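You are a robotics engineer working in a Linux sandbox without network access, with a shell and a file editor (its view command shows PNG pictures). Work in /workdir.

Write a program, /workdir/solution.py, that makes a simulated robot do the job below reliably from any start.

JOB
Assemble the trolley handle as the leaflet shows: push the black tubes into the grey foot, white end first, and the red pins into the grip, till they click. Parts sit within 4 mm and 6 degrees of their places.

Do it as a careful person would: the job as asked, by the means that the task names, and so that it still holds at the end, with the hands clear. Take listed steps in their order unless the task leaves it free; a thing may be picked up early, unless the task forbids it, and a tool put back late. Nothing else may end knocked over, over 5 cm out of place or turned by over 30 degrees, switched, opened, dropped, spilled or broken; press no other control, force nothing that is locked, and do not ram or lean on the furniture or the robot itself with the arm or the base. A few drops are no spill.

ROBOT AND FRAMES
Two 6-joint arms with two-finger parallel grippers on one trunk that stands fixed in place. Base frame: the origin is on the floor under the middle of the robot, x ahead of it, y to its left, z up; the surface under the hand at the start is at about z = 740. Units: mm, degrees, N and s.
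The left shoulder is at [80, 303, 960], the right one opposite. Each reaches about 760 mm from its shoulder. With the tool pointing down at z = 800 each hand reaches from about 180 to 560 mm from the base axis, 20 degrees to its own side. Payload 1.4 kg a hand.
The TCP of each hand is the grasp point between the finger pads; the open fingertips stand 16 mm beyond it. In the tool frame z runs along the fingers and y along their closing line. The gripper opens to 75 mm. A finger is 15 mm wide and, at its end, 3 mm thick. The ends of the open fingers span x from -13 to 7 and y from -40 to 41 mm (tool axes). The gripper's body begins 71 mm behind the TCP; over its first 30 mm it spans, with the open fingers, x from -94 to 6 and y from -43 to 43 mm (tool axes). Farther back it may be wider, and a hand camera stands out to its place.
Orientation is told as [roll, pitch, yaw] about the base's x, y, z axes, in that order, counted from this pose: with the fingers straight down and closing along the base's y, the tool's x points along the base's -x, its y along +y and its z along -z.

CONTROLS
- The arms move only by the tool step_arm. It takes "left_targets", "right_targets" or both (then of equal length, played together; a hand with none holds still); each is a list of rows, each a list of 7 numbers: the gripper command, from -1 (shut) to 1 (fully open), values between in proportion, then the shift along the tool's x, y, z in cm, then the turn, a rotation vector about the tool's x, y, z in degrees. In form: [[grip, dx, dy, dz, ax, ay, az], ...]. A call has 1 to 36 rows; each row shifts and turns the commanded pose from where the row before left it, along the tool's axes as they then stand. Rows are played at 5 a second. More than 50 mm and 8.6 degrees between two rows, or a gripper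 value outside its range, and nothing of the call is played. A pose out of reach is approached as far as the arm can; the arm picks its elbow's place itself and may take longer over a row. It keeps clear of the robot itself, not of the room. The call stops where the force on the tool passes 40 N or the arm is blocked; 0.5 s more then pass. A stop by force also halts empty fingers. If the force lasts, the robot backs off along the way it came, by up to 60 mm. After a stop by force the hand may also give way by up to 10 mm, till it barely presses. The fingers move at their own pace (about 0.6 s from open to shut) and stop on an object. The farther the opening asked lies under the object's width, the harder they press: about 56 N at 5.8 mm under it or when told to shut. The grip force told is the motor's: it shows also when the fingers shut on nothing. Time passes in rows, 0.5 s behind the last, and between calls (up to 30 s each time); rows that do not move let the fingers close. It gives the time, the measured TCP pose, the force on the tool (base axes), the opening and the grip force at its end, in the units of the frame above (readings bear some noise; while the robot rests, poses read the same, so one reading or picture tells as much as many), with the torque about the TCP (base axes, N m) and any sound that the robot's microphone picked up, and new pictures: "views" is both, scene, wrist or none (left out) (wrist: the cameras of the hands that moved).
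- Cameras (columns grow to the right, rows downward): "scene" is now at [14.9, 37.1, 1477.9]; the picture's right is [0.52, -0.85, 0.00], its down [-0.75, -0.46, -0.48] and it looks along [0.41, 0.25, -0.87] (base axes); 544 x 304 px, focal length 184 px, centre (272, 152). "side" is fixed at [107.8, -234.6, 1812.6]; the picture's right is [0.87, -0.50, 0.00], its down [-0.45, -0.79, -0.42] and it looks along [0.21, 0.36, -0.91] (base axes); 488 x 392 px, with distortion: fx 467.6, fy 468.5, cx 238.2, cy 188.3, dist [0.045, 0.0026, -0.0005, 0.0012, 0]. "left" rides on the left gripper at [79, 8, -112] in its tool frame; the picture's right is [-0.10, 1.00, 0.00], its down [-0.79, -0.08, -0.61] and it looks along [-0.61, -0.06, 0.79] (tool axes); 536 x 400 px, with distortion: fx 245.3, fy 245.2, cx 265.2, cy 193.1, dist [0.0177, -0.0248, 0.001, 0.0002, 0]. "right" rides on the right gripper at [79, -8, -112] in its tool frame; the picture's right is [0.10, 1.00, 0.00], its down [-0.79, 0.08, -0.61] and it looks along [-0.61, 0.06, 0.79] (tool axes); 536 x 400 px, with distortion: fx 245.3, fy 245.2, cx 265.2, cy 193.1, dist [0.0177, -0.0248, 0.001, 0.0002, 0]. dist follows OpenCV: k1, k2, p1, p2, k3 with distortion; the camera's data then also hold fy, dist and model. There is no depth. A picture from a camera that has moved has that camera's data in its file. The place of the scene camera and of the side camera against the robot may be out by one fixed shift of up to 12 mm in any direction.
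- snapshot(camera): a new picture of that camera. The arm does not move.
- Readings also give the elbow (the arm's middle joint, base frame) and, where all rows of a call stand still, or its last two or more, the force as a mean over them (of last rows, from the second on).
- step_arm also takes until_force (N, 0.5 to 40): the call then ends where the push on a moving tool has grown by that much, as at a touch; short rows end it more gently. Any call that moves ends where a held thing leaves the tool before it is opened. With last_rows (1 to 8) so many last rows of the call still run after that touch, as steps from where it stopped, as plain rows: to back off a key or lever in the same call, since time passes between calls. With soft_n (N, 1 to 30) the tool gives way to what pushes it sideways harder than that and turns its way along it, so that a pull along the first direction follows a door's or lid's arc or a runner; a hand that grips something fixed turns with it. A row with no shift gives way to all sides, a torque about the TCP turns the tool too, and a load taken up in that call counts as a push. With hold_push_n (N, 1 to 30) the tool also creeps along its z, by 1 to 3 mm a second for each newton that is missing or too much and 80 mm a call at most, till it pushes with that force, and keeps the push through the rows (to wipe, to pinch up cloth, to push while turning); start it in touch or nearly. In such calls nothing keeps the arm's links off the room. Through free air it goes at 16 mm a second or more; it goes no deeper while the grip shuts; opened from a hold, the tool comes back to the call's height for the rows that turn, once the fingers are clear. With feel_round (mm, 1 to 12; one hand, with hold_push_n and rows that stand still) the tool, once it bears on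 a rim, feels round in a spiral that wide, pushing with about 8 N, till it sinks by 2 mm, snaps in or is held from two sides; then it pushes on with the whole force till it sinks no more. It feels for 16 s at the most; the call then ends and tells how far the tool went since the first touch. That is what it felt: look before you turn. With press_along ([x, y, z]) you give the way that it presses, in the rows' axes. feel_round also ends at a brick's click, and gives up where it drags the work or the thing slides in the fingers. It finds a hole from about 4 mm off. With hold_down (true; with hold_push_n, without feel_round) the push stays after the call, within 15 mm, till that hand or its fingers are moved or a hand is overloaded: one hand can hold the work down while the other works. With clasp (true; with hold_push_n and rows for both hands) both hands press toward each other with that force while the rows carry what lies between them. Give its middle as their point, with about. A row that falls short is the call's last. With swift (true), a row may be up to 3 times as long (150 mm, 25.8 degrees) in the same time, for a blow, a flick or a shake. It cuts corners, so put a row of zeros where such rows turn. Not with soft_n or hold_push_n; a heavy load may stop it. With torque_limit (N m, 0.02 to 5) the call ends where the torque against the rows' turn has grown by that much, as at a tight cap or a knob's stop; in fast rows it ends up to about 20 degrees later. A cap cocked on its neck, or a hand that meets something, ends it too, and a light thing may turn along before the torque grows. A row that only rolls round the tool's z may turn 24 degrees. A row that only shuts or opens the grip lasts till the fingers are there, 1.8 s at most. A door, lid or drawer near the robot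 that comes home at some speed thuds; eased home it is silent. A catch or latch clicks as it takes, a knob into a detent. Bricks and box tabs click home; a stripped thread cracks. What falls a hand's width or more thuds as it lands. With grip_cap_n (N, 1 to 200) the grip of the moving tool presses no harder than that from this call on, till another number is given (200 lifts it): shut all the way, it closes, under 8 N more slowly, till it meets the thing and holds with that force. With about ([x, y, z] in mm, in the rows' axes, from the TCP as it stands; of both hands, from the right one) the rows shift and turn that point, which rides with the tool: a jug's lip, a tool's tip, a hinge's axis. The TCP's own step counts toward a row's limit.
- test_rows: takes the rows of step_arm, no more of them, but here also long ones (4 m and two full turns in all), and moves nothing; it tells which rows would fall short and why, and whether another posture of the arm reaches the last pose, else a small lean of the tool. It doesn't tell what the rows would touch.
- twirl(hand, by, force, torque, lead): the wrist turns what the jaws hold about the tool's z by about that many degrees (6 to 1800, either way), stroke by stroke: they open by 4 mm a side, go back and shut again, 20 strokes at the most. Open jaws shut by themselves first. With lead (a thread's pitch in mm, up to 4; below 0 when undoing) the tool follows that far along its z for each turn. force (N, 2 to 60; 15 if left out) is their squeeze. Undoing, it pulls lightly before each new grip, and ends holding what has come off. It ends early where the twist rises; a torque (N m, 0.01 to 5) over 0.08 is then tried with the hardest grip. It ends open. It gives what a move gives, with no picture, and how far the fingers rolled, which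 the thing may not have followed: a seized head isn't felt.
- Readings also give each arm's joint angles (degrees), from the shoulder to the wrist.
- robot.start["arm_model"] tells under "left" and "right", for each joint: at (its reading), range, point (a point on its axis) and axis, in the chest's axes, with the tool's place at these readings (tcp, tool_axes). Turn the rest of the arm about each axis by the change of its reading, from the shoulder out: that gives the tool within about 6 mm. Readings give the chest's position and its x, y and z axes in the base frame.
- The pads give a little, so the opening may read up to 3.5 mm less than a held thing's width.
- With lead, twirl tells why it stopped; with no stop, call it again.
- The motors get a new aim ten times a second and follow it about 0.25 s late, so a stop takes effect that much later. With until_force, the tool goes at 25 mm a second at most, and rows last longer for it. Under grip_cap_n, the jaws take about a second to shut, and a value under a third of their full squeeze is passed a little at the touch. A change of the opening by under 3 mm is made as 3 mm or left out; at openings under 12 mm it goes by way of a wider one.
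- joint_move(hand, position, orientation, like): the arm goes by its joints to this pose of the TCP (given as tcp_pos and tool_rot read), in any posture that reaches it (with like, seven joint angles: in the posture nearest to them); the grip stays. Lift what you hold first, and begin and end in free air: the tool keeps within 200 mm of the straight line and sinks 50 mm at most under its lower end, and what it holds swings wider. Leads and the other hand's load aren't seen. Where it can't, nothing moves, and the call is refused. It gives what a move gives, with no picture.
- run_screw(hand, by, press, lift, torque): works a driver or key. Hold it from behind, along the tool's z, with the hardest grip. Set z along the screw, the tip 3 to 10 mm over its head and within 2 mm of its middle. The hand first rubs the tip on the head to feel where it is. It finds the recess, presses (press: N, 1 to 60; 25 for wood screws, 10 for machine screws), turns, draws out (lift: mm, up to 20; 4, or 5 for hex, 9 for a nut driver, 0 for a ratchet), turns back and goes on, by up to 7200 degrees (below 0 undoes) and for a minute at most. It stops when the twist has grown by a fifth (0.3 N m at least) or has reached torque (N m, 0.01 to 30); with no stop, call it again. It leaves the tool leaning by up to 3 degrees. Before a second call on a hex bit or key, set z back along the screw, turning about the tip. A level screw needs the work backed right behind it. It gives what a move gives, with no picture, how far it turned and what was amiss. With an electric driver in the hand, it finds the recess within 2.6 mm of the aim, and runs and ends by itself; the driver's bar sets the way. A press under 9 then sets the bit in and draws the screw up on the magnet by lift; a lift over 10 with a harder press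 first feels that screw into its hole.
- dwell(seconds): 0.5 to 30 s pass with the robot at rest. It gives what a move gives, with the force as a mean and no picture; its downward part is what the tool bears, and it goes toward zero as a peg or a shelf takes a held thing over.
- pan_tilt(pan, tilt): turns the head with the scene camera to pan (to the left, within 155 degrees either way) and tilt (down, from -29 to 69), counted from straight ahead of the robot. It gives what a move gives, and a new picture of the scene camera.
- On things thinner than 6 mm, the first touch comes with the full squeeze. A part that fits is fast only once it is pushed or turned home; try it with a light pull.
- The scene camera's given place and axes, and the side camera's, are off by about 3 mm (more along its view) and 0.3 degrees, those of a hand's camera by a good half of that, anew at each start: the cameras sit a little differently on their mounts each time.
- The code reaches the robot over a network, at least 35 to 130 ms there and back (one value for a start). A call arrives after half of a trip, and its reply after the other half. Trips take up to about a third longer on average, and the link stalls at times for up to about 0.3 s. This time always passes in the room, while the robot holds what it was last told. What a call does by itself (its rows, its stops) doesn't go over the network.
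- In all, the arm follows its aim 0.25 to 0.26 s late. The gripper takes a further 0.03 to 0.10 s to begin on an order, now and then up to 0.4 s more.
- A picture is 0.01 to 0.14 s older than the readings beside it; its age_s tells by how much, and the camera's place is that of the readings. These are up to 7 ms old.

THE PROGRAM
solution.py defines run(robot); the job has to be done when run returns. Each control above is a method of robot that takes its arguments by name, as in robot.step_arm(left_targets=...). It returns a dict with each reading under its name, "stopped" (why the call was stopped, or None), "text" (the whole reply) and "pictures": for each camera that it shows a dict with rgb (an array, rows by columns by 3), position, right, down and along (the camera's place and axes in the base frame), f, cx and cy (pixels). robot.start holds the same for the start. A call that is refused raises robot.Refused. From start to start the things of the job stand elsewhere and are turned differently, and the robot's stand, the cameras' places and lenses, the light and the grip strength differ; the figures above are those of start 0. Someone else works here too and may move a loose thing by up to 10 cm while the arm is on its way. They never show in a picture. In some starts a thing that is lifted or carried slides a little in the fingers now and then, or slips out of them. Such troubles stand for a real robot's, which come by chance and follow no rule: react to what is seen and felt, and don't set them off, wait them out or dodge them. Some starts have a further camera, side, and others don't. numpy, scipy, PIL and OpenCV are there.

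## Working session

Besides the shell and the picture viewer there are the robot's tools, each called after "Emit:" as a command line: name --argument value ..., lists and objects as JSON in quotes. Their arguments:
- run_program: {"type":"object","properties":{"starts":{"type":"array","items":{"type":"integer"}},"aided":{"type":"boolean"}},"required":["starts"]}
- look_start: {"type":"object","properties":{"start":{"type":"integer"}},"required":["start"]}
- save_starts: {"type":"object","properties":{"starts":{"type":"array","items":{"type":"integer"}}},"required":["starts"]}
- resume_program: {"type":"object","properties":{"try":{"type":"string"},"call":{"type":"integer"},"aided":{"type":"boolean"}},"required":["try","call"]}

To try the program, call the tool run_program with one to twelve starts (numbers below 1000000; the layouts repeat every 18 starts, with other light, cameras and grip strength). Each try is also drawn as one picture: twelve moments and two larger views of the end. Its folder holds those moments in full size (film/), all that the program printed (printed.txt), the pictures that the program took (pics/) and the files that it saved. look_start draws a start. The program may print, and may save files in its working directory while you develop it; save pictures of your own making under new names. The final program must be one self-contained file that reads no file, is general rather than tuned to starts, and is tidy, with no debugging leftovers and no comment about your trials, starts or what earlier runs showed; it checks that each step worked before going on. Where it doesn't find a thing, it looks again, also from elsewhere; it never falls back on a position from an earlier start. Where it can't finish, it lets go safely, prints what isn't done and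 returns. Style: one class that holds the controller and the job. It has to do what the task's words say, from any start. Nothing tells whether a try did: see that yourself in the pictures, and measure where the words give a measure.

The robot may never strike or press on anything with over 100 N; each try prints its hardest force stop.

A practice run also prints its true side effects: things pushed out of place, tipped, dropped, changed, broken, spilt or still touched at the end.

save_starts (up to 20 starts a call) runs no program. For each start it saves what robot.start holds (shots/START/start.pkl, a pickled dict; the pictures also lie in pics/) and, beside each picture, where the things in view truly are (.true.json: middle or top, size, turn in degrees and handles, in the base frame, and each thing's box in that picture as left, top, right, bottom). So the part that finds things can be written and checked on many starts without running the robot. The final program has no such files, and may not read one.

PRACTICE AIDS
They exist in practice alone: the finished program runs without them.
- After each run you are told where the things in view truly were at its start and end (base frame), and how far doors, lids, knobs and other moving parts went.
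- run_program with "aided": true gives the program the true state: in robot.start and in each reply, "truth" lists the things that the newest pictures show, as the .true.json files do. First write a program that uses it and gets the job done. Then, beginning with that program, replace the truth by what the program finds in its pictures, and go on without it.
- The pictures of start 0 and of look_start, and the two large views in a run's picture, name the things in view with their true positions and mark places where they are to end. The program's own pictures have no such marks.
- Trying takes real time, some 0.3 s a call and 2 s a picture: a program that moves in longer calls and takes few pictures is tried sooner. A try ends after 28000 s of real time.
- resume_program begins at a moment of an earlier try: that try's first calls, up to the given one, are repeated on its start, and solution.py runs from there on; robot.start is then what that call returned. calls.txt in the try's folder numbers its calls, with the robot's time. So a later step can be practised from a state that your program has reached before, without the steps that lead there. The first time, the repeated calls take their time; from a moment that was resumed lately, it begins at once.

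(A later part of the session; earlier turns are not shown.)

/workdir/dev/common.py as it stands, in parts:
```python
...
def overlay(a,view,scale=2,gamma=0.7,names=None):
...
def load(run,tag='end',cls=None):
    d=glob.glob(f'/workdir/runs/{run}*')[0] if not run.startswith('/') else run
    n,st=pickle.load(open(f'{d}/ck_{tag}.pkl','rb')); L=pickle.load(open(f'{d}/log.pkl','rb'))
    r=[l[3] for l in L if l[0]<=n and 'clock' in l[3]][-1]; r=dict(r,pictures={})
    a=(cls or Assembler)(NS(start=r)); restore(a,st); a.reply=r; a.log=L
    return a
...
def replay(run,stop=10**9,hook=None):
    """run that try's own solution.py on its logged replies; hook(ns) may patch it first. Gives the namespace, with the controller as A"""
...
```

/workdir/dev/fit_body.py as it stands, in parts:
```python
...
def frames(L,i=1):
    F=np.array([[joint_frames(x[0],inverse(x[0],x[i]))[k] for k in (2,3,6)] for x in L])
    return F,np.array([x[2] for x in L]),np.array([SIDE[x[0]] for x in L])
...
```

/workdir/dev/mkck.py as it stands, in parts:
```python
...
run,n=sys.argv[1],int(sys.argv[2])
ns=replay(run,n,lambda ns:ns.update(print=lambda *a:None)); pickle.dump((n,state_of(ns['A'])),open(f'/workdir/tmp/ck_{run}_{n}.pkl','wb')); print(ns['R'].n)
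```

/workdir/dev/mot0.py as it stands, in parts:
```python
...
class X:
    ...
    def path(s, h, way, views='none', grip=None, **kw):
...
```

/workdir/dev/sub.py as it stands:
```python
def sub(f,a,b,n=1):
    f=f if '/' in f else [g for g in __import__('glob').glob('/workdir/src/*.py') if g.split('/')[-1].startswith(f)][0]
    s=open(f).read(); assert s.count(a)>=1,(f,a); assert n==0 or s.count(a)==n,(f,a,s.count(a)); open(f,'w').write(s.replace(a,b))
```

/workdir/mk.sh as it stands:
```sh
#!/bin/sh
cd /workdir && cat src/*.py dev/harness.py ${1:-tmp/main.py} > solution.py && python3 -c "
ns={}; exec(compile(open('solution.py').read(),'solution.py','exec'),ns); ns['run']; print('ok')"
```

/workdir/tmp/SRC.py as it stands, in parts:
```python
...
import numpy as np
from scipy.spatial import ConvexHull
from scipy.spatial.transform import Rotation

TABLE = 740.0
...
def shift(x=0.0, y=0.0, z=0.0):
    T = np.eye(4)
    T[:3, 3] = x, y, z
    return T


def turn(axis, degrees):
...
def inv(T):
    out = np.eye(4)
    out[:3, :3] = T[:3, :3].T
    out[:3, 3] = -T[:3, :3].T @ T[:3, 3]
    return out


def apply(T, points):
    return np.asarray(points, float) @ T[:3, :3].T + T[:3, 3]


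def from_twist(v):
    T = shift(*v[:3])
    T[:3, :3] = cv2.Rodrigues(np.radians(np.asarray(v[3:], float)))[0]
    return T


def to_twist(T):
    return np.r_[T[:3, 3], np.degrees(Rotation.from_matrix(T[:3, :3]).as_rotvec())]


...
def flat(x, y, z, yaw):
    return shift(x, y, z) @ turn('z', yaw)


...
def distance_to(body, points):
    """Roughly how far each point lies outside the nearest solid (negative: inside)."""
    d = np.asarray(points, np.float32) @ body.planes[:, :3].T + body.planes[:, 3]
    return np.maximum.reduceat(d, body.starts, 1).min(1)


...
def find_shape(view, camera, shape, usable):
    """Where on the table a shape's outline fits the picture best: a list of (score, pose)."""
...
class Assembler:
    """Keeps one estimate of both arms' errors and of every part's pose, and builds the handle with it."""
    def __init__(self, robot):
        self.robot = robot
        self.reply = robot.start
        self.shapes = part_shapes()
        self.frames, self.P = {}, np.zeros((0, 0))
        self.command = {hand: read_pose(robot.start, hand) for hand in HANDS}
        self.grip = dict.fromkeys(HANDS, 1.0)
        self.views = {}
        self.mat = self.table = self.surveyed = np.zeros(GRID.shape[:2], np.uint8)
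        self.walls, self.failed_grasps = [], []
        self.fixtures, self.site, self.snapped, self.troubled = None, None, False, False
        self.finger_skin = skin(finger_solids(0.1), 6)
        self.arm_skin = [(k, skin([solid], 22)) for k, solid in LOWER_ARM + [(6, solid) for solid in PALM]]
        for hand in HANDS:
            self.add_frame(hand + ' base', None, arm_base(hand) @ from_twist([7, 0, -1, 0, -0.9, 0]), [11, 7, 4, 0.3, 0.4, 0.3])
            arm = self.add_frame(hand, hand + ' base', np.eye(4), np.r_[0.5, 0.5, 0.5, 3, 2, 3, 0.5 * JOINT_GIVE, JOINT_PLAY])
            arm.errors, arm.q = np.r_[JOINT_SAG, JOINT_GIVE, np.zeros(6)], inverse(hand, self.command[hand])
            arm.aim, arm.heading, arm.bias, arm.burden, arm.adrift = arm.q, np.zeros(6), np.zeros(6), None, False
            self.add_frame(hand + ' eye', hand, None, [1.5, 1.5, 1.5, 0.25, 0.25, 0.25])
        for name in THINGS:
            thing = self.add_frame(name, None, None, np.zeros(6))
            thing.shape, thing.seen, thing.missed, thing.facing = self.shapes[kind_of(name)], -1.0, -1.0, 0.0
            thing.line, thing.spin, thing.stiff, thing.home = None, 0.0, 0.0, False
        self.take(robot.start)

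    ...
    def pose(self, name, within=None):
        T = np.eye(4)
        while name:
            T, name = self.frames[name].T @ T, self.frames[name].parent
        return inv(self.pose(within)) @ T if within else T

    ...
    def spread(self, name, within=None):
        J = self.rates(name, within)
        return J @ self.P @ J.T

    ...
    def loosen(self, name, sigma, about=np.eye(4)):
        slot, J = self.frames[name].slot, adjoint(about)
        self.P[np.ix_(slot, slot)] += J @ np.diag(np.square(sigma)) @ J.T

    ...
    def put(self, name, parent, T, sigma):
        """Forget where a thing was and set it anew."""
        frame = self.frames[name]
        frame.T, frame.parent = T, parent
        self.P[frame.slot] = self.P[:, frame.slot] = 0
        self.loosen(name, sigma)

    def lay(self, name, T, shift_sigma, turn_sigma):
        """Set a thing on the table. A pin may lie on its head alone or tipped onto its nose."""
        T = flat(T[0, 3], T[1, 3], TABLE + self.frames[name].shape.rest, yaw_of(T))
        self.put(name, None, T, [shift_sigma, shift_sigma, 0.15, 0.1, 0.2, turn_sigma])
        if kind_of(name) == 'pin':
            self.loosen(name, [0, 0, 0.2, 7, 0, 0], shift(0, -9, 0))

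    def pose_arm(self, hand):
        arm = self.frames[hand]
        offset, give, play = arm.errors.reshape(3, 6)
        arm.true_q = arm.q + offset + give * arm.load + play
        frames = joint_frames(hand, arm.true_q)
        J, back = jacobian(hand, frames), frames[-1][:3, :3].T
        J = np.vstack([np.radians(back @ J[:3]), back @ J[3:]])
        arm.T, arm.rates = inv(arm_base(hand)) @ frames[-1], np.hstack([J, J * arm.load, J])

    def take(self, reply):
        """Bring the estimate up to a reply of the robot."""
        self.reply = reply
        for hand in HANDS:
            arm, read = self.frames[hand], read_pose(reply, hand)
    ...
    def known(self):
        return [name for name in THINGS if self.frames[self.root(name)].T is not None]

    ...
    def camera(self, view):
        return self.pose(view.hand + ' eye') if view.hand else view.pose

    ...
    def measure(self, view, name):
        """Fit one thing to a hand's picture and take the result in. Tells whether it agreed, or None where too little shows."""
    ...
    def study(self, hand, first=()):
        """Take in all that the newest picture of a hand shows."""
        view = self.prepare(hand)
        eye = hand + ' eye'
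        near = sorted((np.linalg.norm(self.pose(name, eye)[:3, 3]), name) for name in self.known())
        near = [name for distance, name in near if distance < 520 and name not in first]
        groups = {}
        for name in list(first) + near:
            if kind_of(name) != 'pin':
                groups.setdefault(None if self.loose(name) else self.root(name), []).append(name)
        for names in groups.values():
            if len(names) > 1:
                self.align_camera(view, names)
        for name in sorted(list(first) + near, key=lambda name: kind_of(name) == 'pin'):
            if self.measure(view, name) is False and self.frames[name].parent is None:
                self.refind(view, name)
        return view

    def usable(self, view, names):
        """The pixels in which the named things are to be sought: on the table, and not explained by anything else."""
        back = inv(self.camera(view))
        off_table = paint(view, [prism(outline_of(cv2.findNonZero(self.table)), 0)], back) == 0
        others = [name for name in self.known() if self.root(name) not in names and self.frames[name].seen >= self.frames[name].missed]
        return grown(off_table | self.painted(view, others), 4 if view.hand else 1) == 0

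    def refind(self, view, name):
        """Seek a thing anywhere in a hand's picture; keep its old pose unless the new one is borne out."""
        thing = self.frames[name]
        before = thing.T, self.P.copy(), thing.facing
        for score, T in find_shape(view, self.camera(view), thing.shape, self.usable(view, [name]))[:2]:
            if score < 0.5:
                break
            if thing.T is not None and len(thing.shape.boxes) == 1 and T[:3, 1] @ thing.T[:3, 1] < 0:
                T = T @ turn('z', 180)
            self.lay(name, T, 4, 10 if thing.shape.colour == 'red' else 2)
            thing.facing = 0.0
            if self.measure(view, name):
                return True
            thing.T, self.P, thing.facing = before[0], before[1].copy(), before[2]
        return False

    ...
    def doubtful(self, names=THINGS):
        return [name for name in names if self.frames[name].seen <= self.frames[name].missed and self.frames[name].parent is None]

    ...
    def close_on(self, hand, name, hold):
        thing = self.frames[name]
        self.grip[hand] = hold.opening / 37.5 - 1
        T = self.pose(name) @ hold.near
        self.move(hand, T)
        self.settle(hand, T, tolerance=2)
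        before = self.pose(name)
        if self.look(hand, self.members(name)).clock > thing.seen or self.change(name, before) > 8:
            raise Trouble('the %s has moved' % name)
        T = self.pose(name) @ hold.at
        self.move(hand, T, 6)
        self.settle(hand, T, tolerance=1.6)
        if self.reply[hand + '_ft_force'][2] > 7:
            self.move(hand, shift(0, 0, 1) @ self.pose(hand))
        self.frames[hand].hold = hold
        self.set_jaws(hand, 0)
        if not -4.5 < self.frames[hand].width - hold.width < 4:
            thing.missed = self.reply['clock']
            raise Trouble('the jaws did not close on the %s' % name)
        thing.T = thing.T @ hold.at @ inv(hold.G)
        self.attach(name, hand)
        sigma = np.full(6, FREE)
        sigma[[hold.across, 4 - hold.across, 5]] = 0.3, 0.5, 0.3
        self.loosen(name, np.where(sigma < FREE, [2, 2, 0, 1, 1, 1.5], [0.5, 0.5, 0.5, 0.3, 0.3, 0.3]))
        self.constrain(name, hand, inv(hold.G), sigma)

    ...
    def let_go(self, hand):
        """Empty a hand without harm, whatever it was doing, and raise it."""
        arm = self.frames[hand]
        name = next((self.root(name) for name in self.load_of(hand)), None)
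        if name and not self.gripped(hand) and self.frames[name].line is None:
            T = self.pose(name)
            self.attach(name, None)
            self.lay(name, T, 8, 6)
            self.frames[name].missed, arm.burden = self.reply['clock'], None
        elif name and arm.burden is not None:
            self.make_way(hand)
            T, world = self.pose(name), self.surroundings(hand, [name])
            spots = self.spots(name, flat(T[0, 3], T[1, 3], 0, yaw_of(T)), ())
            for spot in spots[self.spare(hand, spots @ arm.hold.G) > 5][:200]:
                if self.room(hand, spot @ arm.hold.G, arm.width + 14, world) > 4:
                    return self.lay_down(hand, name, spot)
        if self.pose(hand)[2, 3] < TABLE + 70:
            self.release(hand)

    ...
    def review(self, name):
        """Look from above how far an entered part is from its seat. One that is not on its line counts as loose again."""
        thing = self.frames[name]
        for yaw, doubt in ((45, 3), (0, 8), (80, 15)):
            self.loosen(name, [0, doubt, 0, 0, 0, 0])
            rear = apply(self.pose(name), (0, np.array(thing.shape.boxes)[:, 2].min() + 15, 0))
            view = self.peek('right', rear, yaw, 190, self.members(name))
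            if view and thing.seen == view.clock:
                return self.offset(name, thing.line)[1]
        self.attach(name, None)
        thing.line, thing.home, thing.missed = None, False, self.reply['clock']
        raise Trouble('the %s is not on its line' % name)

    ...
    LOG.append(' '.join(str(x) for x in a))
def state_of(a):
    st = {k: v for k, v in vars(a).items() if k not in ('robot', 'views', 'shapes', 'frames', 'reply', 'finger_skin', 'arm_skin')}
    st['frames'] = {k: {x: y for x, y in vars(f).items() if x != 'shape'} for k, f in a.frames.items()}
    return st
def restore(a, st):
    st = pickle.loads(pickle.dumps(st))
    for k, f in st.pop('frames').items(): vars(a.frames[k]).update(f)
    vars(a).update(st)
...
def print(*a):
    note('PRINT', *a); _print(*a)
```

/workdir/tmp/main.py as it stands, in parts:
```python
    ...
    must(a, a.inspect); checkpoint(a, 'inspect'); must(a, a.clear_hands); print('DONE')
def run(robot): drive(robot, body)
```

View /workdir/tmp/o.png

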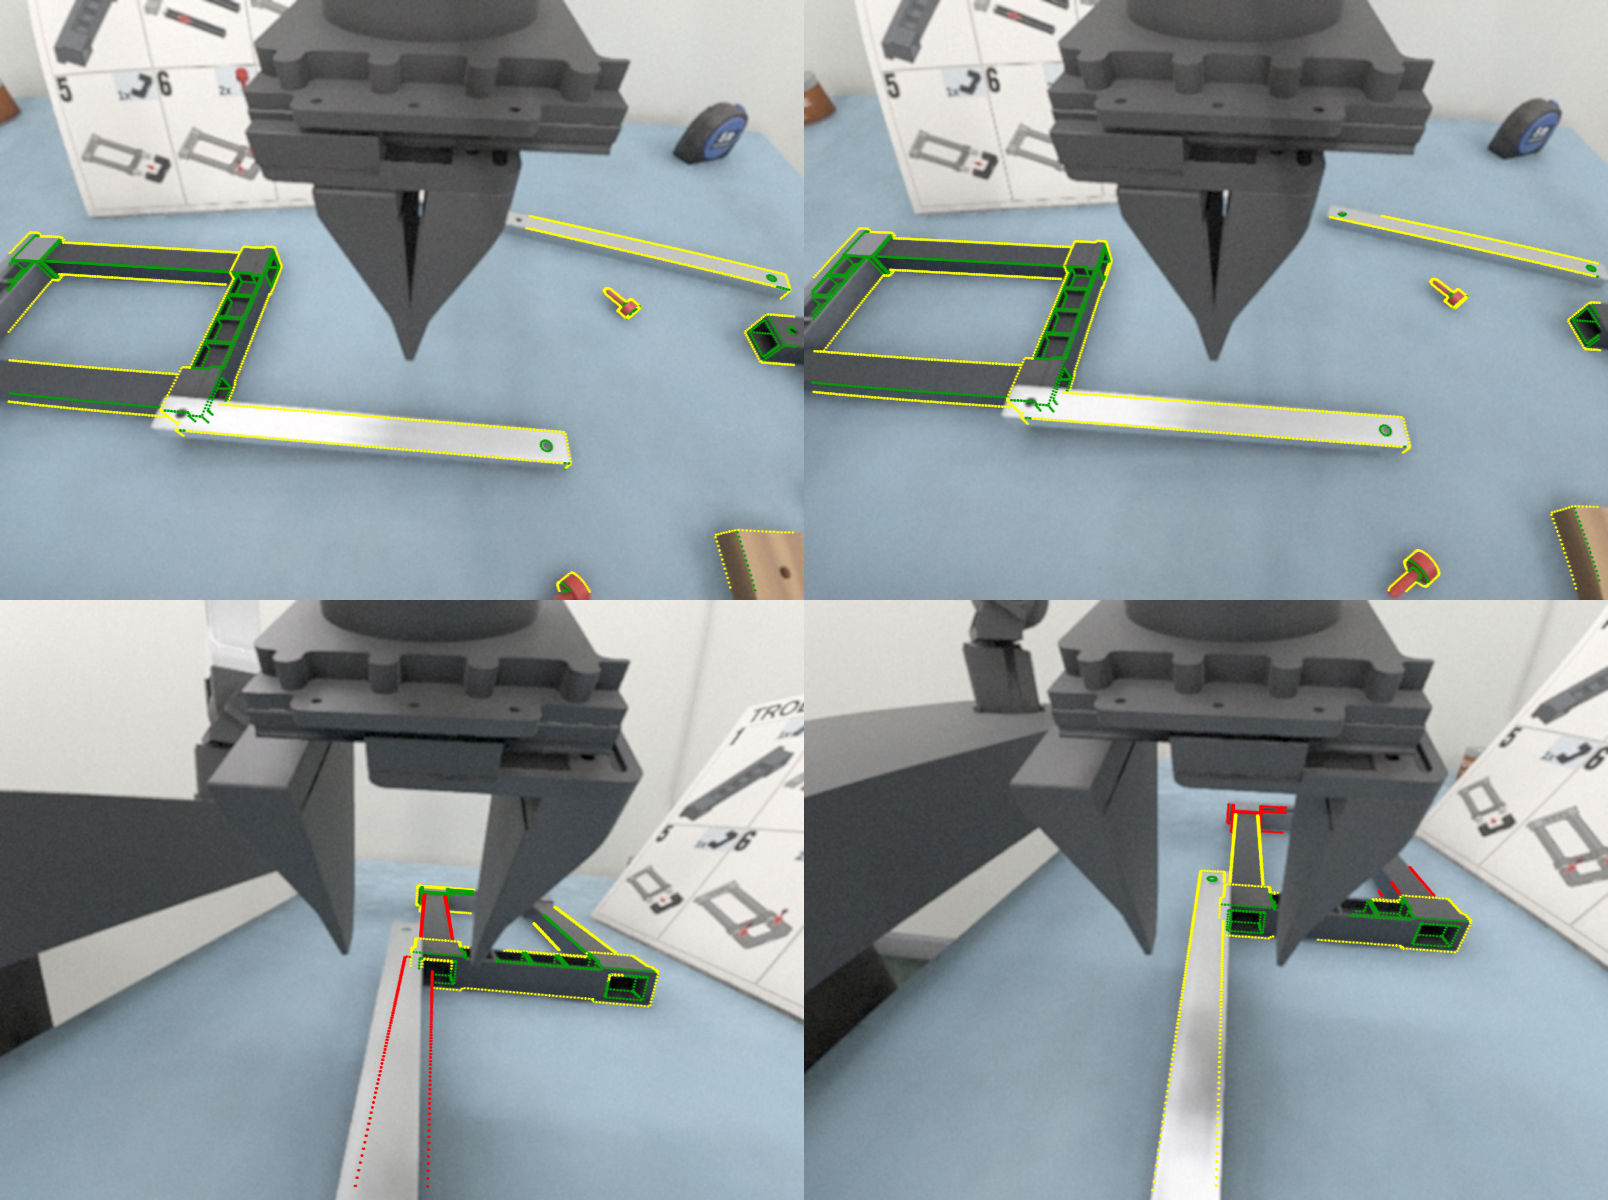

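```bash
cd /workdir && cp -r src tmp/src_043 && cat dev/sub.py && python3 - <<'E'
import sys; sys.path.insert(0,'dev')
from sub import sub
sub('a_',"from scipy.spatial import ConvexHull\n","from scipy.optimize import linprog\nfrom scipy.spatial import ConvexHull\n")
sub('d_',"            thing.line, thing.spin, thing.stiff, thing.home = None, 0.0, 0.0, False\n","            thing.line, thing.spin, thing.stiff, thing.home, thing.dropped = None, 0.0, 0.0, False, False\n")
sub('d_',"""            self.loosen(name, [0, 0, 0.2, 7, 0, 0], shift(0, -9, 0))
""","""            self.loosen(name, [0, 0, 0.2, 7, 0, 0], shift(0, -9, 0))

    def prop(self, name):
        \"\"\"Let a part that has been laid across others rest on top of them, with its middle as low as can be. Tells whether it does.\"\"\"
        thing = self.frames[name]
        points, floor = thing.shape.skin, np.zeros(len(thing.shape.skin))
        for other in set(self.known()) - {name}:
            over = distance_to(self.frames[other].shape.bulk, apply(self.pose(name, other), points) * (1, 1, 0)) < -2
            floor = np.maximum(floor, over * (self.pose(other)[2, 3] + self.frames[other].shape.rest - TABLE))
        if floor.any():
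            rise, *slopes = linprog([1, 0, 0], -np.c_[np.ones(len(floor)), points[:, 1], -points[:, 0]], -floor, bounds=[(0, None), (-0.3, 0.3), (-0.2, 0.2)]).x
            thing.T = thing.T @ from_twist([0, 0, rise, *np.degrees(slopes), 0])
            self.loosen(name, [6, 6, 3, 1.5, 4, 2])
        return floor.any()
""")
sub('e_',"""        for score, T in find_shape(view, self.camera(view), thing.shape, self.usable(view, [name]))[:2]:
            if score < 0.5:
                break
            if thing.T is not None and len(thing.shape.boxes) == 1 and T[:3, 1] @ thing.T[:3, 1] < 0:
                T = T @ turn('z', 180)
            self.lay(name, T, 4, 10 if thing.shape.colour == 'red' else 2)
            thing.facing = 0.0
            if self.measure(view, name):
                return True
""","""        for (score, T), propped in product(find_shape(view, self.camera(view), thing.shape, self.usable(view, [name]))[:2], {True: (True, False), False: (False,)}[thing.dropped]):
            if score < 0.5:
                break
            if thing.T is not None and len(thing.shape.boxes) == 1 and T[:3, 1] @ thing.T[:3, 1] < 0:
                T = T @ turn('z', 180)
            self.lay(name, T, 4, 10 if thing.shape.colour == 'red' else 2)
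            thing.facing = 0.0
            if (not propped or self.prop(name)) and self.measure(view, name):
                return True
""")
E
cat > tmp/t8.py <<'E'
import sys; sys.path.insert(0,'dev')
from common import *
caps=pickle.load(open('tmp/caps2_043_start100.pkl','rb'))
ims=[]; prev=None
for n,st,reply,hand,first in caps:
    if n<630: continue
    a=Assembler(NS(start=dict(reply,pictures={}))); restore(a,pickle.loads(st)); a.reply=reply
    t=a.frames['inner 2']; t.dropped=True
    if n==630: print('prior',to_twist(a.pose('inner 2')))
    if prev is not None and sys.argv[1]=='chain': a.put('inner 2',None,prev[0],prev[1])
    if sys.argv[1]=='fresh': a.put('inner 2',None,flat(240,85,746.5,3),[8,8,.1,.1,.1,6])
    v=a.study(hand,first); prev=a.pose('inner 2'),np.sqrt(np.diag(a.spread('inner 2','foot')))+0.2
    print(n,t.seen==v.clock,to_twist(a.pose('inner 2')),'rel',to_twist(a.pose('inner 2','bezel')),prev[1])
    if len(ims)<4: ims.append(overlay(a,v,1.5))
cv2.imwrite('tmp/o.png',np.vstack([np.hstack(ims[:2]),np.hstack(ims[2:])]))
print(apply(inv(flat(392,111,753,2)),[311,-20,761]))
E
python3 tmp/t8.py fresh; python3 tmp/t8.py chain
```

```text
def sub(f,a,b,n=1):
    f=f if '/' in f else [g for g in __import__('glob').glob('/workdir/src/*.py') if g.split('/')[-1].startswith(f)][0]
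    s=open(f).read(); assert s.count(a)>=1,(f,a); assert n==0 or s.count(a)==n,(f,a,s.count(a)); open(f,'w').write(s.replace(a,b))
prior [333.2 -47.7 746.5   0.    0.    1.7]
630 True [315.5 -13.9 760.    5.8  -0.4   3. ] rel [ -84.7 -128.4    7.4    5.7   -0.4    1.4] [0.7 1.4 1.  1.1 1.2 0.6]
636 True [315.9 -13.6 759.8   5.6  -0.8   2.9] rel [ -84.7 -127.9    7.2    5.5   -0.8    1.2] [0.8 1.4 1.1 1.1 1.2 0.6]
642 False [240.   85.  746.5   0.    0.    3. ] rel [-157.7  -27.    -6.2   -0.1    0.     1.4] [8.3 8.3 0.6 0.3 0.3 6.2]
646 True [316.1 -14.4 759.8   5.7  -0.8   2.9] rel [ -84.5 -128.4    7.2    5.6   -0.8    1.3] [0.8 1.3 1.1 1.1 1.2 0.6]
652 False [240.   85.  746.5   0.    0.    3. ] rel [-157.7  -26.9   -6.2   -0.1    0.     1.4] [8.3 8.3 0.6 0.3 0.3 6.2]
656 True [316.1 -14.4 759.7   5.6  -0.8   2.9] rel [ -84.5 -128.3    7.1    5.5   -0.9    1.3] [0.8 1.3 1.1 1.1 1.2 0.6]
662 True [310.   40.7 746.5  -0.   -0.    3.9] rel [-89.  -73.4  -6.2  -0.1   0.    2.3] [0.6 2.  0.6 0.3 0.4 0.4]
666 False [232.6  84.5 746.5  -0.   -0.    1.6] rel [-165.2  -27.4   -6.3   -0.1    0.     0. ] [2.4 8.2 0.6 0.3 0.3 1.8]
670 True [318.3 -15.7 758.5   6.2  -1.2   3. ] rel [ -82.3 -129.9    5.8    6.1   -1.3    1.4] [1.2 2.8 2.6 1.2 2.1 0.5]
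676 True [317.7 -15.8 756.3   5.6  -3.1   2.7] rel [ -82.9 -129.6    3.7    5.5   -3.1    1.1] [0.9 1.6 1.6 1.1 1.6 0.5]
682 False [240.   85.  746.5   0.    0.    3. ] rel [-157.8  -26.7   -6.3   -0.1   -0.     1.4] [8.3 8.3 0.5 0.3 0.3 6.2]
686 True [317.7 -16.7 756.5   5.9  -2.7   2.8] rel [ -82.9 -130.3    3.9    5.8   -2.7    1.3] [1.  1.7 1.8 1.1 1.6 0.5]
692 False [240.   85.  746.5   0.    0.    3. ] rel [-157.8  -26.6   -6.3   -0.1   -0.     1.5] [8.3 8.3 0.5 0.3 0.3 6.2]
696 True [316.3 -14.7 759.6   5.6  -0.8   2.8] rel [ -84.3 -128.3    7.     5.5   -0.9    1.3] [0.7 1.3 1.1 1.1 1.2 0.6]
702 True [310.4  36.2 746.5  -0.    0.    4.1] rel [-88.7 -77.3  -6.2  -0.1  -0.    2.5] [0.6 1.2 0.5 0.3 0.4 0.4]
706 False [254.1  86.4 746.5   0.    0.   10.7] rel [-143.4  -25.6   -6.3   -0.1   -0.     9.1] [2.6 8.2 0.5 0.3 0.3 1.9]
710 True [316.4 -15.  759.5   5.8  -0.9   2.9] rel [ -84.3 -128.7    6.9    5.7   -0.9    1.3] [1.  1.1 1.6 1.  1.3 0.6]
716 True [316.  -14.6 759.7   5.6  -1.    2.8] rel [ -84.5 -127.9    7.1    5.5   -1.1    1.3] [0.7 1.3 1.  1.1 1.2 0.6]
[ -85.5 -128.1    8. ]
prior [333.2 -47.7 746.5   0.    0.    1.7]
630 True [316.3 -14.1 759.    5.9  -1.3   2.9] rel [ -84.2 -128.7    6.4    5.8   -1.3    1.3] [1.2 1.8 2.3 1.1 1.9 0.5]
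636 True [316.1 -13.8 759.6   5.8  -1.    3. ] rel [ -84.6 -128.     7.     5.7   -1.1    1.3] [0.7 1.1 1.  0.8 1.  0.4]
642 True [315.9 -13.9 760.6   6.1  -1.    3.1] rel [ -85.1 -128.1    8.     6.    -1.     1.5] [0.7 1.6 0.8 0.6 1.2 0.4]
646 True [315.9 -14.5 760.1   6.1  -0.7   3.1] rel [ -84.6 -128.7    7.6    6.    -0.8    1.5] [0.7 1.  0.9 0.6 1.  0.4]
652 True [315.8 -14.6 760.7   6.1  -0.7   3.1] rel [ -85.  -128.7    8.1    6.1   -0.8    1.4] [0.7 1.6 0.8 0.5 1.2 0.4]
656 True [315.8 -14.8 760.2   6.2  -0.6   3.1] rel [ -84.7 -128.7    7.6    6.1   -0.7    1.5] [0.7 0.9 0.9 0.6 1.  0.4]
662 True [315.7 -14.9 760.6   6.3  -0.5   3.1] rel [ -84.9 -128.9    8.1    6.2   -0.6    1.5] [0.7 1.4 0.8 0.6 1.2 0.4]
666 True [315.6 -15.5 760.9   6.   -0.4   3.2] rel [ -85.3 -130.     8.2    5.9   -0.5    1.6] [0.7 1.6 0.8 0.6 1.3 0.4]
670 True [315.6 -15.  760.5   6.3  -0.4   3.2] rel [ -84.7 -129.     7.9    6.2   -0.5    1.6] [0.7 0.9 0.9 0.6 1.  0.4]
676 True [315.7 -14.9 760.2   6.3  -0.5   3.1] rel [ -84.8 -128.5    7.5    6.2   -0.6    1.5] [0.6 0.9 0.9 0.6 0.9 0.4]
682 True [315.7 -15.  760.4   6.3  -0.5   3.1] rel [ -84.9 -128.8    7.8    6.2   -0.6    1.5] [0.7 1.4 0.8 0.6 1.1 0.4]
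686 True [315.7 -15.2 760.1   6.2  -0.5   3.1] rel [ -84.6 -128.9    7.4    6.2   -0.6    1.5] [0.6 0.9 0.8 0.6 1.  0.4]
692 True [315.7 -15.3 760.5   6.3  -0.5   3.1] rel [ -85.  -129.     7.8    6.2   -0.6    1.5] [0.6 1.4 0.8 0.6 1.2 0.4]
696 True [315.8 -15.3 760.1   6.3  -0.5   3.1] rel [ -84.5 -128.9    7.5    6.2   -0.6    1.6] [0.6 0.9 0.8 0.6 1.  0.4]
702 True [315.7 -15.4 760.5   6.3  -0.5   3. ] rel [ -84.9 -129.1    7.9    6.2   -0.5    1.5] [0.7 1.4 0.8 0.6 1.2 0.4]
706 True [315.7 -15.8 760.5   6.2  -0.4   3.1] rel [ -85.  -129.6    7.9    6.1   -0.5    1.5] [0.7 1.3 0.9 0.6 1.3 0.4]
710 True [315.7 -15.5 760.3   6.3  -0.4   3.1] rel [ -84.7 -129.1    7.7    6.2   -0.5    1.6] [0.7 0.9 0.9 0.6 1.  0.4]
716 True [315.7 -15.4 760.    6.3  -0.6   3.1] rel [ -84.8 -128.7    7.4    6.2   -0.7    1.6] [0.6 0.9 0.8 0.6 0.9 0.4]
[ -85.5 -128.1    8. ]
```

```bash
cd /workdir && python3 - <<'E'
import sys; sys.path.insert(0,'dev')
from sub import sub
sub('e_',"""        for (score, T), propped in product(find_shape(view, self.camera(view), thing.shape, self.usable(view, [name]))[:2], {True: (True, False), False: (False,)}[thing.dropped]):
            if score < 0.5:
                break
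""","""        found = [T for score, T in find_shape(view, self.camera(view), thing.shape, self.usable(view, [name]))[:2] if score >= 0.5]
        for T, propped in product(found, (True, False) if thing.dropped else (False,)):
""")
sub('e_',"""            if self.measure(view, name) is False and self.frames[name].parent is None:
""","""            if self.frames[name].dropped and self.doubtful([name]) and self.refind(view, name):
                continue
            if self.measure(view, name) is False and self.frames[name].parent is None:
""")
sub('g_',"""            self.frames[name].missed, arm.burden = self.reply['clock'], None
""","""            self.frames[name].missed, self.frames[name].dropped, arm.burden = self.reply['clock'], True, None
""")
sub('g_',"""        thing.T = thing.T @ hold.at @ inv(hold.G)
""","""        thing.T, thing.dropped = thing.T @ hold.at @ inv(hold.G), False
""")
sub('h_',"""        thing.line, thing.home, thing.missed = None, False, self.reply['clock']
""","""        thing.line, thing.home, thing.dropped, thing.missed = None, False, True, self.reply['clock']
""")
E
cat > tmp/cap3.py <<'E'
import sys; sys.path.insert(0,'dev')
from common import *
run,stop=sys.argv[1],int(sys.argv[2])
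def hook(ns):
    A=ns['Assembler']; m=A.recover
    def recover(a):
        n=ns['R'].n; print('recover',n); pickle.dump((n,ns['state_of'](a)),open(f'/workdir/tmp/ck_{run}_{n}.pkl','wb'))
        m(a)
    A.recover=recover
replay(run,stop,hook)
E
python3 tmp/cap3.py 043_start100 628; sed -n '620,630p' runs/043_start100/calls.txt | cut -c1-200; grep -l "drive(robot, body, " tmp/*.py | head; grep -h "drive(robot, body, " tmp/*.py | head -3
```

```text
Trouble: the outer 2 has moved
recover 358
Trouble: out of reach
recover 365
Trouble: stopped in row 5 (left hand): the held thing left the tool; the commanded pose is now the measured one
recover 433
Trouble: stopped in row 10 (right hand): the held thing left the tool; the commanded pose is now the measured one
recover 625
620 721.5 s step_arm
621 722.7 s step_arm
622 724.7 s step_arm
623 725.5 s step_arm
624 726.2 s test_rows
625 728.5 s step_arm
626 729.3 s joint_move
627 730.1 s joint_move
628 730.2 s test_rows
629 735.2 s step_arm
630 736.0 s step_arm
tmp/SRC.py
tmp/main_res.py
tmp/x1.py
def drive(robot, body, ck=None):
    print(best); drive(robot, body, best[1])
def run(robot): drive(robot, body, '/workdir/tmp/ck_030_start5_662.pkl')
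```

```bash
cd /workdir && sed "s|def run(robot): drive(robot, body)|def run(robot): drive(robot, body, '/workdir/tmp/ck_043_start100_625.pkl')|" tmp/main.py > tmp/x2.py && ./mk.sh tmp/x2.py && tail -2 solution.py
```

```text
ok
    must(a, a.inspect); checkpoint(a, 'inspect'); must(a, a.clear_hands); print('DONE')
def run(robot): drive(robot, body, '/workdir/tmp/ck_043_start100_625.pkl')
```

Emit:
resume_program --try "043_start100" --call 625 --aided true

```text
start 100: the program ran to its end; ended at 1362 s after 405 calls; force stops 2, the hardest at 40 N; side effects: none; picture: runs/044_start100/film.png
truly, at the start (base frame, mm): handle foot middle [379.0, 319.0, 753.0], turned 10.0 degrees; guide bezel middle [391.0, 522.0, 753.0], turned 19.0 degrees; inner tube middle [304.0, 19.0, 747.0], turned -5.0 degrees; inner tube middle [176.0, -14.0, 747.0], turned 2.0 degrees; hand grip middle [437.0, -21.0, 753.0], turned 20.0 degrees; outer tube middle [183.0, 254.0, 749.0], turned -9.0 degrees; outer tube middle [255.0, 330.0, 749.0], turned 3.0 degrees; lock pin middle [459.0, -223.0, 748.0], turned -142.0 degrees; lock pin middle [233.0, -139.0, 748.0], turned -55.0 degrees; pin block middle [228.0, -265.0, 750.0], turned -90.0 degrees; leaflet middle [657.0, 147.0, 873.0], turned -79.0 degrees
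truly, at the end (base frame, mm): handle foot middle [386.0, 330.0, 753.0], turned 2.0 degrees; guide bezel middle [392.0, 112.0, 753.0], turned 2.0 degrees; inner tube middle [455.0, 195.0, 753.0], turned 2.0 degrees; inner tube middle [325.0, 191.0, 753.0], turned 2.0 degrees; hand grip middle [395.0, 47.0, 753.0], turned -88.0 degrees; outer tube middle [454.0, 225.0, 753.0], turned 2.0 degrees; outer tube middle [324.0, 221.0, 753.0], turned 2.0 degrees; lock pin middle [329.0, 71.0, 760.0], turned -56.0 degrees; lock pin middle [459.0, 75.0, 759.0], turned -64.0 degrees; pin block middle [228.0, -265.0, 750.0], turned -90.0 degrees
Trouble: stopped in row 5 (right hand): the force on the tool passed its limit at 40 N (the readings are from after the stop); the commanded pose is now the measured one
Trouble: stopped in row 7 (right hand): the force on the tool passed its limit at 40 N (the readings are from after the stop); the commanded pose is now the measured one
DONE
```

```bash
cd /workdir && ls runs/044_start100 | head -30 && grep -n -B6 -A3 "PRINT Trouble" runs/044_start100/notes.txt | cut -c1-230 | head -60; grep -rl "truly" runs/044_start100 2>/dev/null | head
```

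```text
calls.txt
ck_3inner.pkl
ck_4inner.pkl
ck_5grip.pkl
ck_6pin.pkl
ck_7pin.pkl
ck_end.pkl
ck_inspect.pkl
film
film.png
log.pkl
notes.txt
pics
printed.txt
solution.py
88-     true [   3.1 -283.1    0. ] yaw -89.0 1.0 z [740.0, 766.0] [740.0, 766.0] est [   0.2 -281.6    0.1] sd [0.23, 0.43, 0.26, 0.14, 0.24, 0.12]
89-CK 5grip call 831 t 1062.3
90-[831 1062s] join pin 1 65.0
91-[831 1062s] fetch pin 1
92-[848 1072s] shift_part right pin 1
93-[848 1072s] grasp right pin 1
94:PRINT Trouble: stopped in row 5 (right hand): the force on the tool passed its limit at 40 N (the readings are from after the stop); the commanded pose is now the measured one
95-   at Trouble attempt:2000 > fit_next:2021 > join:1970 > enter_pin:1950 > fetch:1724 > relocate:1565 > shift_part:1490 > lay_down:1497 > move:1158 > follow:1145 > send:1097 > step:1119
96-[868 1107s] recover
97-[873 1114s] release right
--
133-shove 6 1.5 [979] off [ 0.4 14.  -1.7] rot [-0.9 -0.2 -0.2] FR [-0.6, -1.3, 3.0] FL [-0.3, 0.2, 0.4] w 0.0 13.2
134-     true [ -66.  -255.9   20. ] yaw -56.0 2.0 z [757.0, 789.0] [740.0, 766.0] est [ -64.9 -256.1   20.2] sd [0.4, 0.81, 0.83, 3.28, 0.56, 1.29]
135-shove 6 4.5 [981] off [-0.1  9.2 -1. ] rot [-0.4  0.2  0.1] FR [0.8, 0.3, 0.3] FL [-0.9, 0.1, 0.0] w 0.0 13.2
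136-[981 1290s] release right
137-[986 1300s] snap_home pin 2 -65.0
138-press [999] 13.0 skew [ 0. -0.] stroke 8.5 tips [0.4 2.1 0.1] 
139:PRINT Trouble: stopped in row 7 (right hand): the force on the tool passed its limit at 40 N (the readings are from after the stop); the commanded pose is now the measured one
140-   at Trouble attempt:2000 > fit_next:2021 > join:1977 > snap_home:1887 > press:2122 > press:1804 > follow:1145 > send:1097 > step:1119
141-[1009 1334s] recover
142-[1009 1334s] release right
runs/044_start100/solution.py
```

View /workdir/runs/044_start100/film.png

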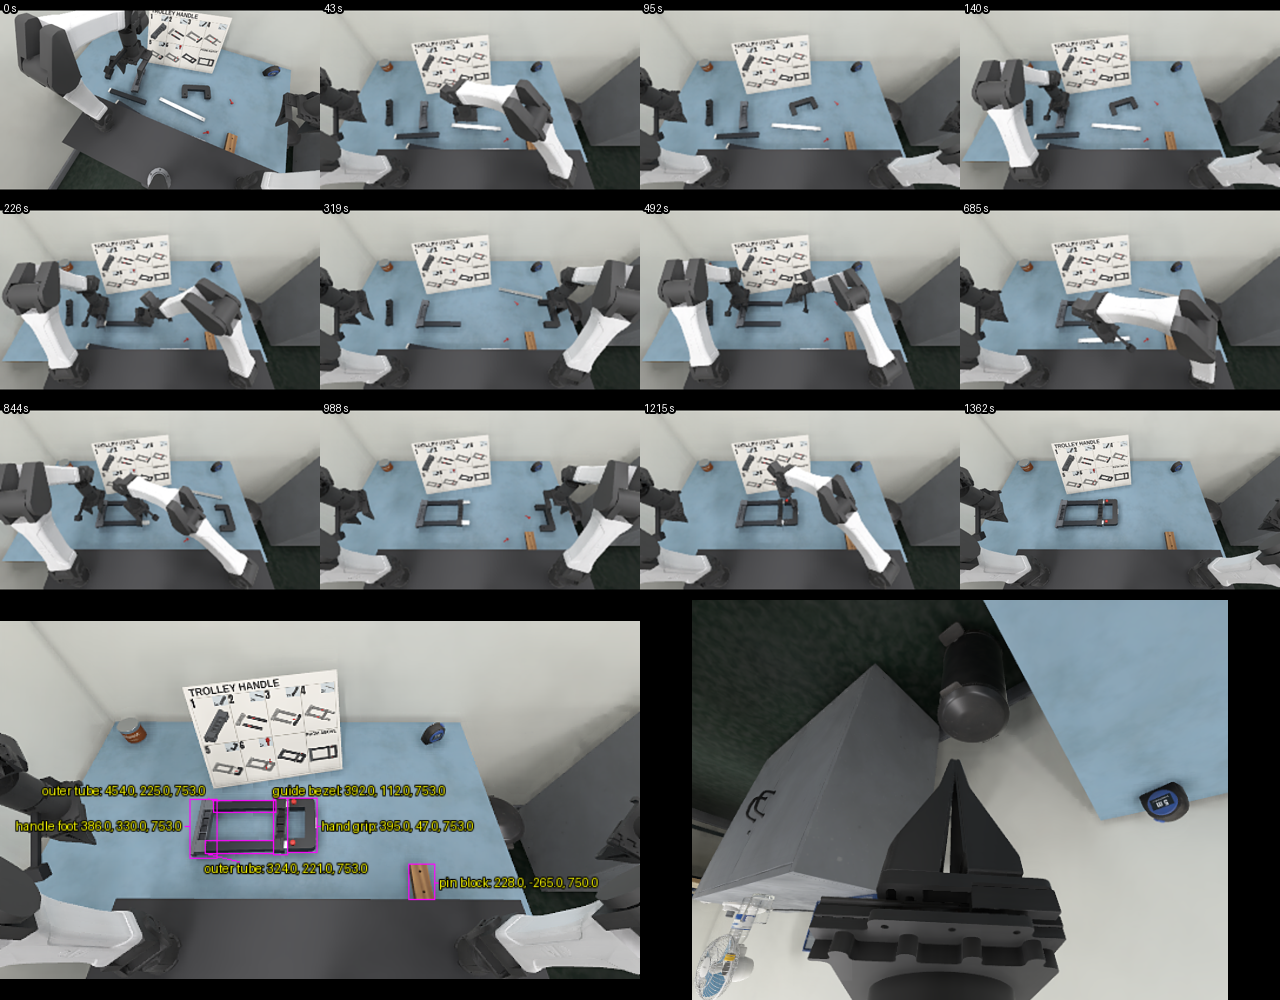

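```bash
cd /workdir && sed -n 90,112p runs/044_start100/notes.txt | cut -c1-200; python3 - <<'E'
import pickle,numpy as np
L=pickle.load(open('/workdir/runs/044_start100/log.pkl','rb'))
for n,name,kw,r in L:
    if 858<=n<=876 and 'right_tcp_pos' in r:
        print(n,name,len(kw.get('right_targets',[])),r['right_tcp_pos'],r['right_tool_rot'],r['right_ft_force'],r['right_gripper_width'],r['right_joint angles'],[(t['centre'],t['yaw'],t['foot_top_z']) for t in r.get('truth',[]) if 'lock' in t['name']] if r['pictures'] else '', r['stopped'] or '')
    if n==868: print(np.array(kw['right_targets'])); print(r['text'])
E
ls runs/044_start100/pics | grep png | tr '\n' ' '
```

```text
[831 1062s] join pin 1 65.0
[831 1062s] fetch pin 1
[848 1072s] shift_part right pin 1
[848 1072s] grasp right pin 1
PRINT Trouble: stopped in row 5 (right hand): the force on the tool passed its limit at 40 N (the readings are from after the stop); the commanded pose is now the measured one
   at Trouble attempt:2000 > fit_next:2021 > join:1970 > enter_pin:1950 > fetch:1724 > relocate:1565 > shift_part:1490 > lay_down:1497 > move:1158 > follow:1145 > send:1097 > step:1119
[868 1107s] recover
[873 1114s] release right
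[877 1119s] set_command right
[878 1120s] set_command left
[879 1121s] search
[879 1121s] join pin 1 65.0
[879 1121s] fetch pin 1
[879 1121s] grasp right pin 1
[896 1149s] engage pin 1 65.0
     true [  65.5 -256.2   40. ] yaw -65.0 1.0 z [777.0, 809.0] [740.0, 766.0] est [  63.6 -257.9   41.1] sd [0.51, 0.72, 0.67, 2.44, 0.49, 1.81]
     true [  67.6 -255.2   31. ] yaw -65.0 1.0 z [768.0, 800.0] [740.0, 766.0] est [  65.4 -257.1   32.5] sd [0.49, 0.65, 0.63, 2.25, 0.5, 1.74]
shove 20 0 [904] off [ 0.1 21.2 -0.2] rot [-0.2 -0.   0.1] FR [-3.9, -1.1, 1.4] FL [-0.6, 0.8, 0.9] w 0.0 13.2
shove 14 0.3 [905] off [ 0.1 16.5 -0.4] rot [-0.2  0.   0.1] FR [-2.4, -0.5, 0.3] FL [-0.5, 0.0, 1.3] w 0.0 13.2
shove 8 4 [906] off [-0.6 14.9 -0.4] rot [-0.3 -0.2  0.3] FR [-3.1, -0.8, -0.3] FL [-0.6, 0.0, 0.9] w 0.0 13.2
     true [  64.1 -257.4   20. ] yaw -64.0 2.0 z [757.0, 789.0] [740.0, 766.0] est [  65.5 -257.6   21. ] sd [0.52, 0.69, 0.66, 2.38, 0.54, 1.73]
[907 1166s] slide pin 1 65.0 6
shove 6 1.5 [908] off [ 0.1 13.6 -0.5] rot [-0.3 -0.2  0.2] FR [-3.1, -2.0, 2.4] FL [-0.7, 1.4, 0.3] w 0.0 13.2
858 step_arm 2 [237.8, -146.9, 758.9] [-1.1, -33.3, 123.3] [-1.5, -2.3, 5.3] 37.2 [27.3, 18.2, 0.0, 144.0, 20.4, 56.8, -96.5]  
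859 step_arm 2 [237.8, -146.9, 758.9] [-1.1, -33.3, 123.3] [-1.7, -2.9, 5.0] 37.2 [27.3, 18.2, 0.0, 144.0, 20.4, 56.8, -96.5]  
860 step_arm 2 [240.5, -144.6, 758.7] [-1.9, -33.4, 123.9] [-1.7, -1.6, 3.6] 13.2 [27.3, 18.4, 0.0, 143.8, 19.9, 56.6, -96.6]  
861 step_arm 7 [243.3, -145.4, 809.0] [-2.2, -33.9, 124.4] [0.2, 0.5, -1.1] 13.2 [26.5, 8.0, 0.0, 140.0, 34.6, 56.2, -97.9]  
862 step_arm 1 [243.3, -145.4, 809.1] [-2.2, -33.9, 124.4] [-0.3, 0.1, -1.3] 13.2 [26.5, 8.0, 0.0, 140.0, 34.6, 56.2, -97.9] [([368.0, -277.0, 746.0], 49.0, [735.0, 757.0]), ([236.0, -137.0, 797.0], -43.0, [789.0, 806.0]), ([228.0, -265.0, 750.0], -90.0, [740.0, 760.0])] 
864 step_arm 24 [334.5, -89.3, 816.9] [3.8, -35.7, 15.8] [0.3, -0.1, 0.2] 13.2 [40.0, 10.5, 0.0, 139.2, -4.3, 100.3, 19.8]  
865 step_arm 1 [334.5, -89.3, 817.0] [3.8, -35.7, 15.8] [-0.9, -1.7, -0.1] 13.2 [40.0, 10.5, 0.0, 139.2, -4.3, 100.3, 19.8] [([368.0, -277.0, 746.0], 49.0, [735.0, 757.0]), ([353.0, -95.0, 800.0], -138.0, [791.0, 808.0]), ([228.0, -265.0, 750.0], -90.0, [740.0, 760.0])] 
866 step_arm 7 [333.2, -89.2, 771.1] [3.8, -36.0, 15.8] [0.7, 0.2, 0.9] 13.2 [40.3, 20.1, 0.0, 142.5, -17.5, 100.6, 19.9]  
867 step_arm 2 [331.7, -89.7, 770.8] [3.7, -35.9, 15.9] [0.8, -0.6, 0.0] 13.2 [40.4, 20.1, 0.0, 142.7, -17.4, 100.6, 20.0]  
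868 step_arm 5 [331.4, -89.9, 765.2] [3.8, -36.2, 15.8] [0.3, -0.9, 0.0] 13.2 [40.4, 21.3, 0.0, 143.2, -19.5, 100.6, 20.0]  stopped in row 5 (right hand): the force on the tool passed its limit at 40 N (the readings are from after the stop); the commanded pose is now the measured one
[[-1.    0.12 -0.01  0.28  0.05 -0.05  0.  ]
 [-1.    0.22 -0.    0.22 -0.05  0.12 -0.01]
 [-1.    0.23 -0.01  0.21 -0.06  0.12 -0.02]
 [-1.    0.09  0.    0.09 -0.03  0.05 -0.01]
 [-1.    0.    0.    0.    0.   -0.    0.  ]]
clock: 1107.0
left_tcp_pos: [255.8, 471.9, 954.6]
left_tool_rot: [2.2, -11.5, 25.4]
left_ft_force: [0.5, -0.4, 0.5]
left_torque: [0.02, 0.02, -0.01]
left_gripper_width: 48.2
left_grasp_force: 0.1
left_joint angles: [-39.4, -3.8, 0.0, 113.2, 58.9, 89.3, -13.8]
left_elbow: [61.9, 302.0, 1222.9]
right_tcp_pos: [331.4, -89.9, 765.2]
right_tool_rot: [3.8, -36.2, 15.8]
right_ft_force: [0.3, -0.9, 0.0]
right_torque: [0.01, -0.02, -0.04]
right_gripper_width: 13.2
right_grasp_force: 57.4
right_joint angles: [40.4, 21.3, 0.0, 143.2, -19.5, 100.6, 20.0]
right_elbow: [148.1, -225.0, 1206.1]
right joints allow a turn about the tool's z of: [100.0, -140.0]
chest position: [0.0, 0.1, 959.9]
chest axes: [[1.0, 0.0, 0.0], [0.0, 1.0, 0.0], [0.0, 0.0, 1.0]]
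head pan, tilt: [0.1, 58.0]
stops so far: 1, the hardest at 40 N
stopped in row 5 (right hand): the force on the tool passed its limit at 40 N (the readings are from after the stop); the commanded pose is now the measured one
870 step_arm 4 [333.8, -88.8, 816.4] [4.1, -36.0, 15.8] [0.2, -0.4, -1.3] 13.2 [40.0, 10.4, 0.0, 139.8, -5.1, 100.1, 19.7]  
871 step_arm 1 [333.9, -88.8, 816.4] [4.1, -36.1, 15.8] [-0.7, 0.1, -1.3] 13.2 [40.0, 10.4, 0.0, 139.8, -5.1, 100.1, 19.7] [([368.0, -277.0, 746.0], 49.0, [735.0, 757.0]), ([351.0, -94.0, 799.0], -134.0, [790.0, 807.0]), ([228.0, -265.0, 750.0], -90.0, [740.0, 760.0])] 
872 step_arm 7 [332.1, -88.8, 771.8] [4.0, -36.5, 15.7] [0.4, -0.3, 0.4] 13.2 [40.5, 19.8, 0.0, 143.1, -18.3, 100.7, 20.1]  
873 step_arm 6 [333.3, -88.3, 764.9] [4.3, -36.9, 15.4] [-0.1, -0.6, 1.6] 13.2 [40.4, 21.7, 0.0, 143.4, -20.8, 100.7, 20.1]  
874 step_arm 3 [332.7, -87.6, 764.8] [4.4, -36.9, 15.5] [0.3, 0.6, 1.4] 13.2 [40.6, 21.7, 0.0, 143.5, -21.0, 100.7, 20.2]  
875 step_arm 2 [332.0, -85.3, 765.4] [5.4, -36.9, 14.8] [-0.8, -0.3, 3.0] 29.2 [40.6, 21.7, 0.0, 143.5, -21.2, 100.1, 20.7]  
876 step_arm 9 [331.6, -86.2, 825.7] [5.4, -36.7, 14.9] [-0.2, -0.4, -1.2] 29.2 [40.4, 8.3, 0.0, 139.9, -4.1, 99.9, 20.6]  
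1005_right.png 1009_right.png 1013_right.png 1016_right.png 1021_left.png 1022_left.png 1022_right.png 1028_left.png 1028_right.png 1034_left.png 1034_right.png 1039_left.png 1039_right.png 1041_left.png 1041_right.png 1051_right.png 1053_right.png 1058_right.png 1062_right.png 1065_right.png 1068_right.png 1077_right.png 1080_right.png 1084_right.png 1087_right.png 1090_right.png 680_right.png 686_right.png 688_right.png 693_right.png 696_right.png 700_left.png 702_left.png 707_left.png 707_right.png 713_left.png 713_right.png 716_left.png 716_right.png 720_left.png 720_right.png 729_right.png 731_right.png 748_right.png 753_right.png 755_right.png 760_right.png 763_right.png 769_right.png 772_right.png 774_right.png 780_right.png 783_right.png 786_left.png 788_left.png 793_left.png 793_right.png 799_left.png 799_right.png 802_left.png 802_right.png 806_left.png 806_right.png 815_right.png 817_right.png 833_right.png 839_right.png 841_right.png 847_right.png 850_right.png 853_left.png 855_left.png 860_left.png 860_right.png 865_left.png 865_right.png 868_left.png 868_right.png 871_left.png 871_right.png 876_left.png 876_right.png 888_right.png 909_right.png 911_right.png 919_right.png 923_right.png 929_right.png 935_right.png 940_right.png 942_right.png 946_right.png 949_right.png 954_left.png 955_left.png 955_right.png 962_left.png 962_right.png 966_left.png 966_right.png 968_left.png 968_right.png 970_left.png 970_right.png 981_right.png 986_right.png 988_right.png 992_right.png 995_right.png 998_right.png 
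```

```bash
cd /workdir && ls runs/044_start100/film | head -40; ls -a . runs | head -60; cat runs/044_start100/film/*.json 2>/dev/null | head -20
```

```text
00_0s.png
01_43s.png
02_95s.png
03_140s.png
04_226s.png
05_319s.png
06_492s.png
07_685s.png
08_844s.png
09_988s.png
10_1215s.png
11_1362s.png
.:
.
..
dev
final.sh
mk.sh
nt.sh
pics
runs
shots
sm.sh
solution.py
src
start0
tmp

runs:
.
..
002_start1
003_start17
004_start0
005_start0
006_start0
006_start13
006_start15
007_start0
008_start0
008_start1
008_start2
008_start3
008_start4
008_start5
008_start6
008_start7
008_start8
009_start10
009_start11
009_start12
009_start13
009_start14
009_start15
009_start16
009_start17
009_start9
010_start0
010_start13
011_start0
011_start13
012_start0
013_start0
014_start0
015_start0
016_start0
017_start1
017_start2
018_start0
019_start0
020_start0
```

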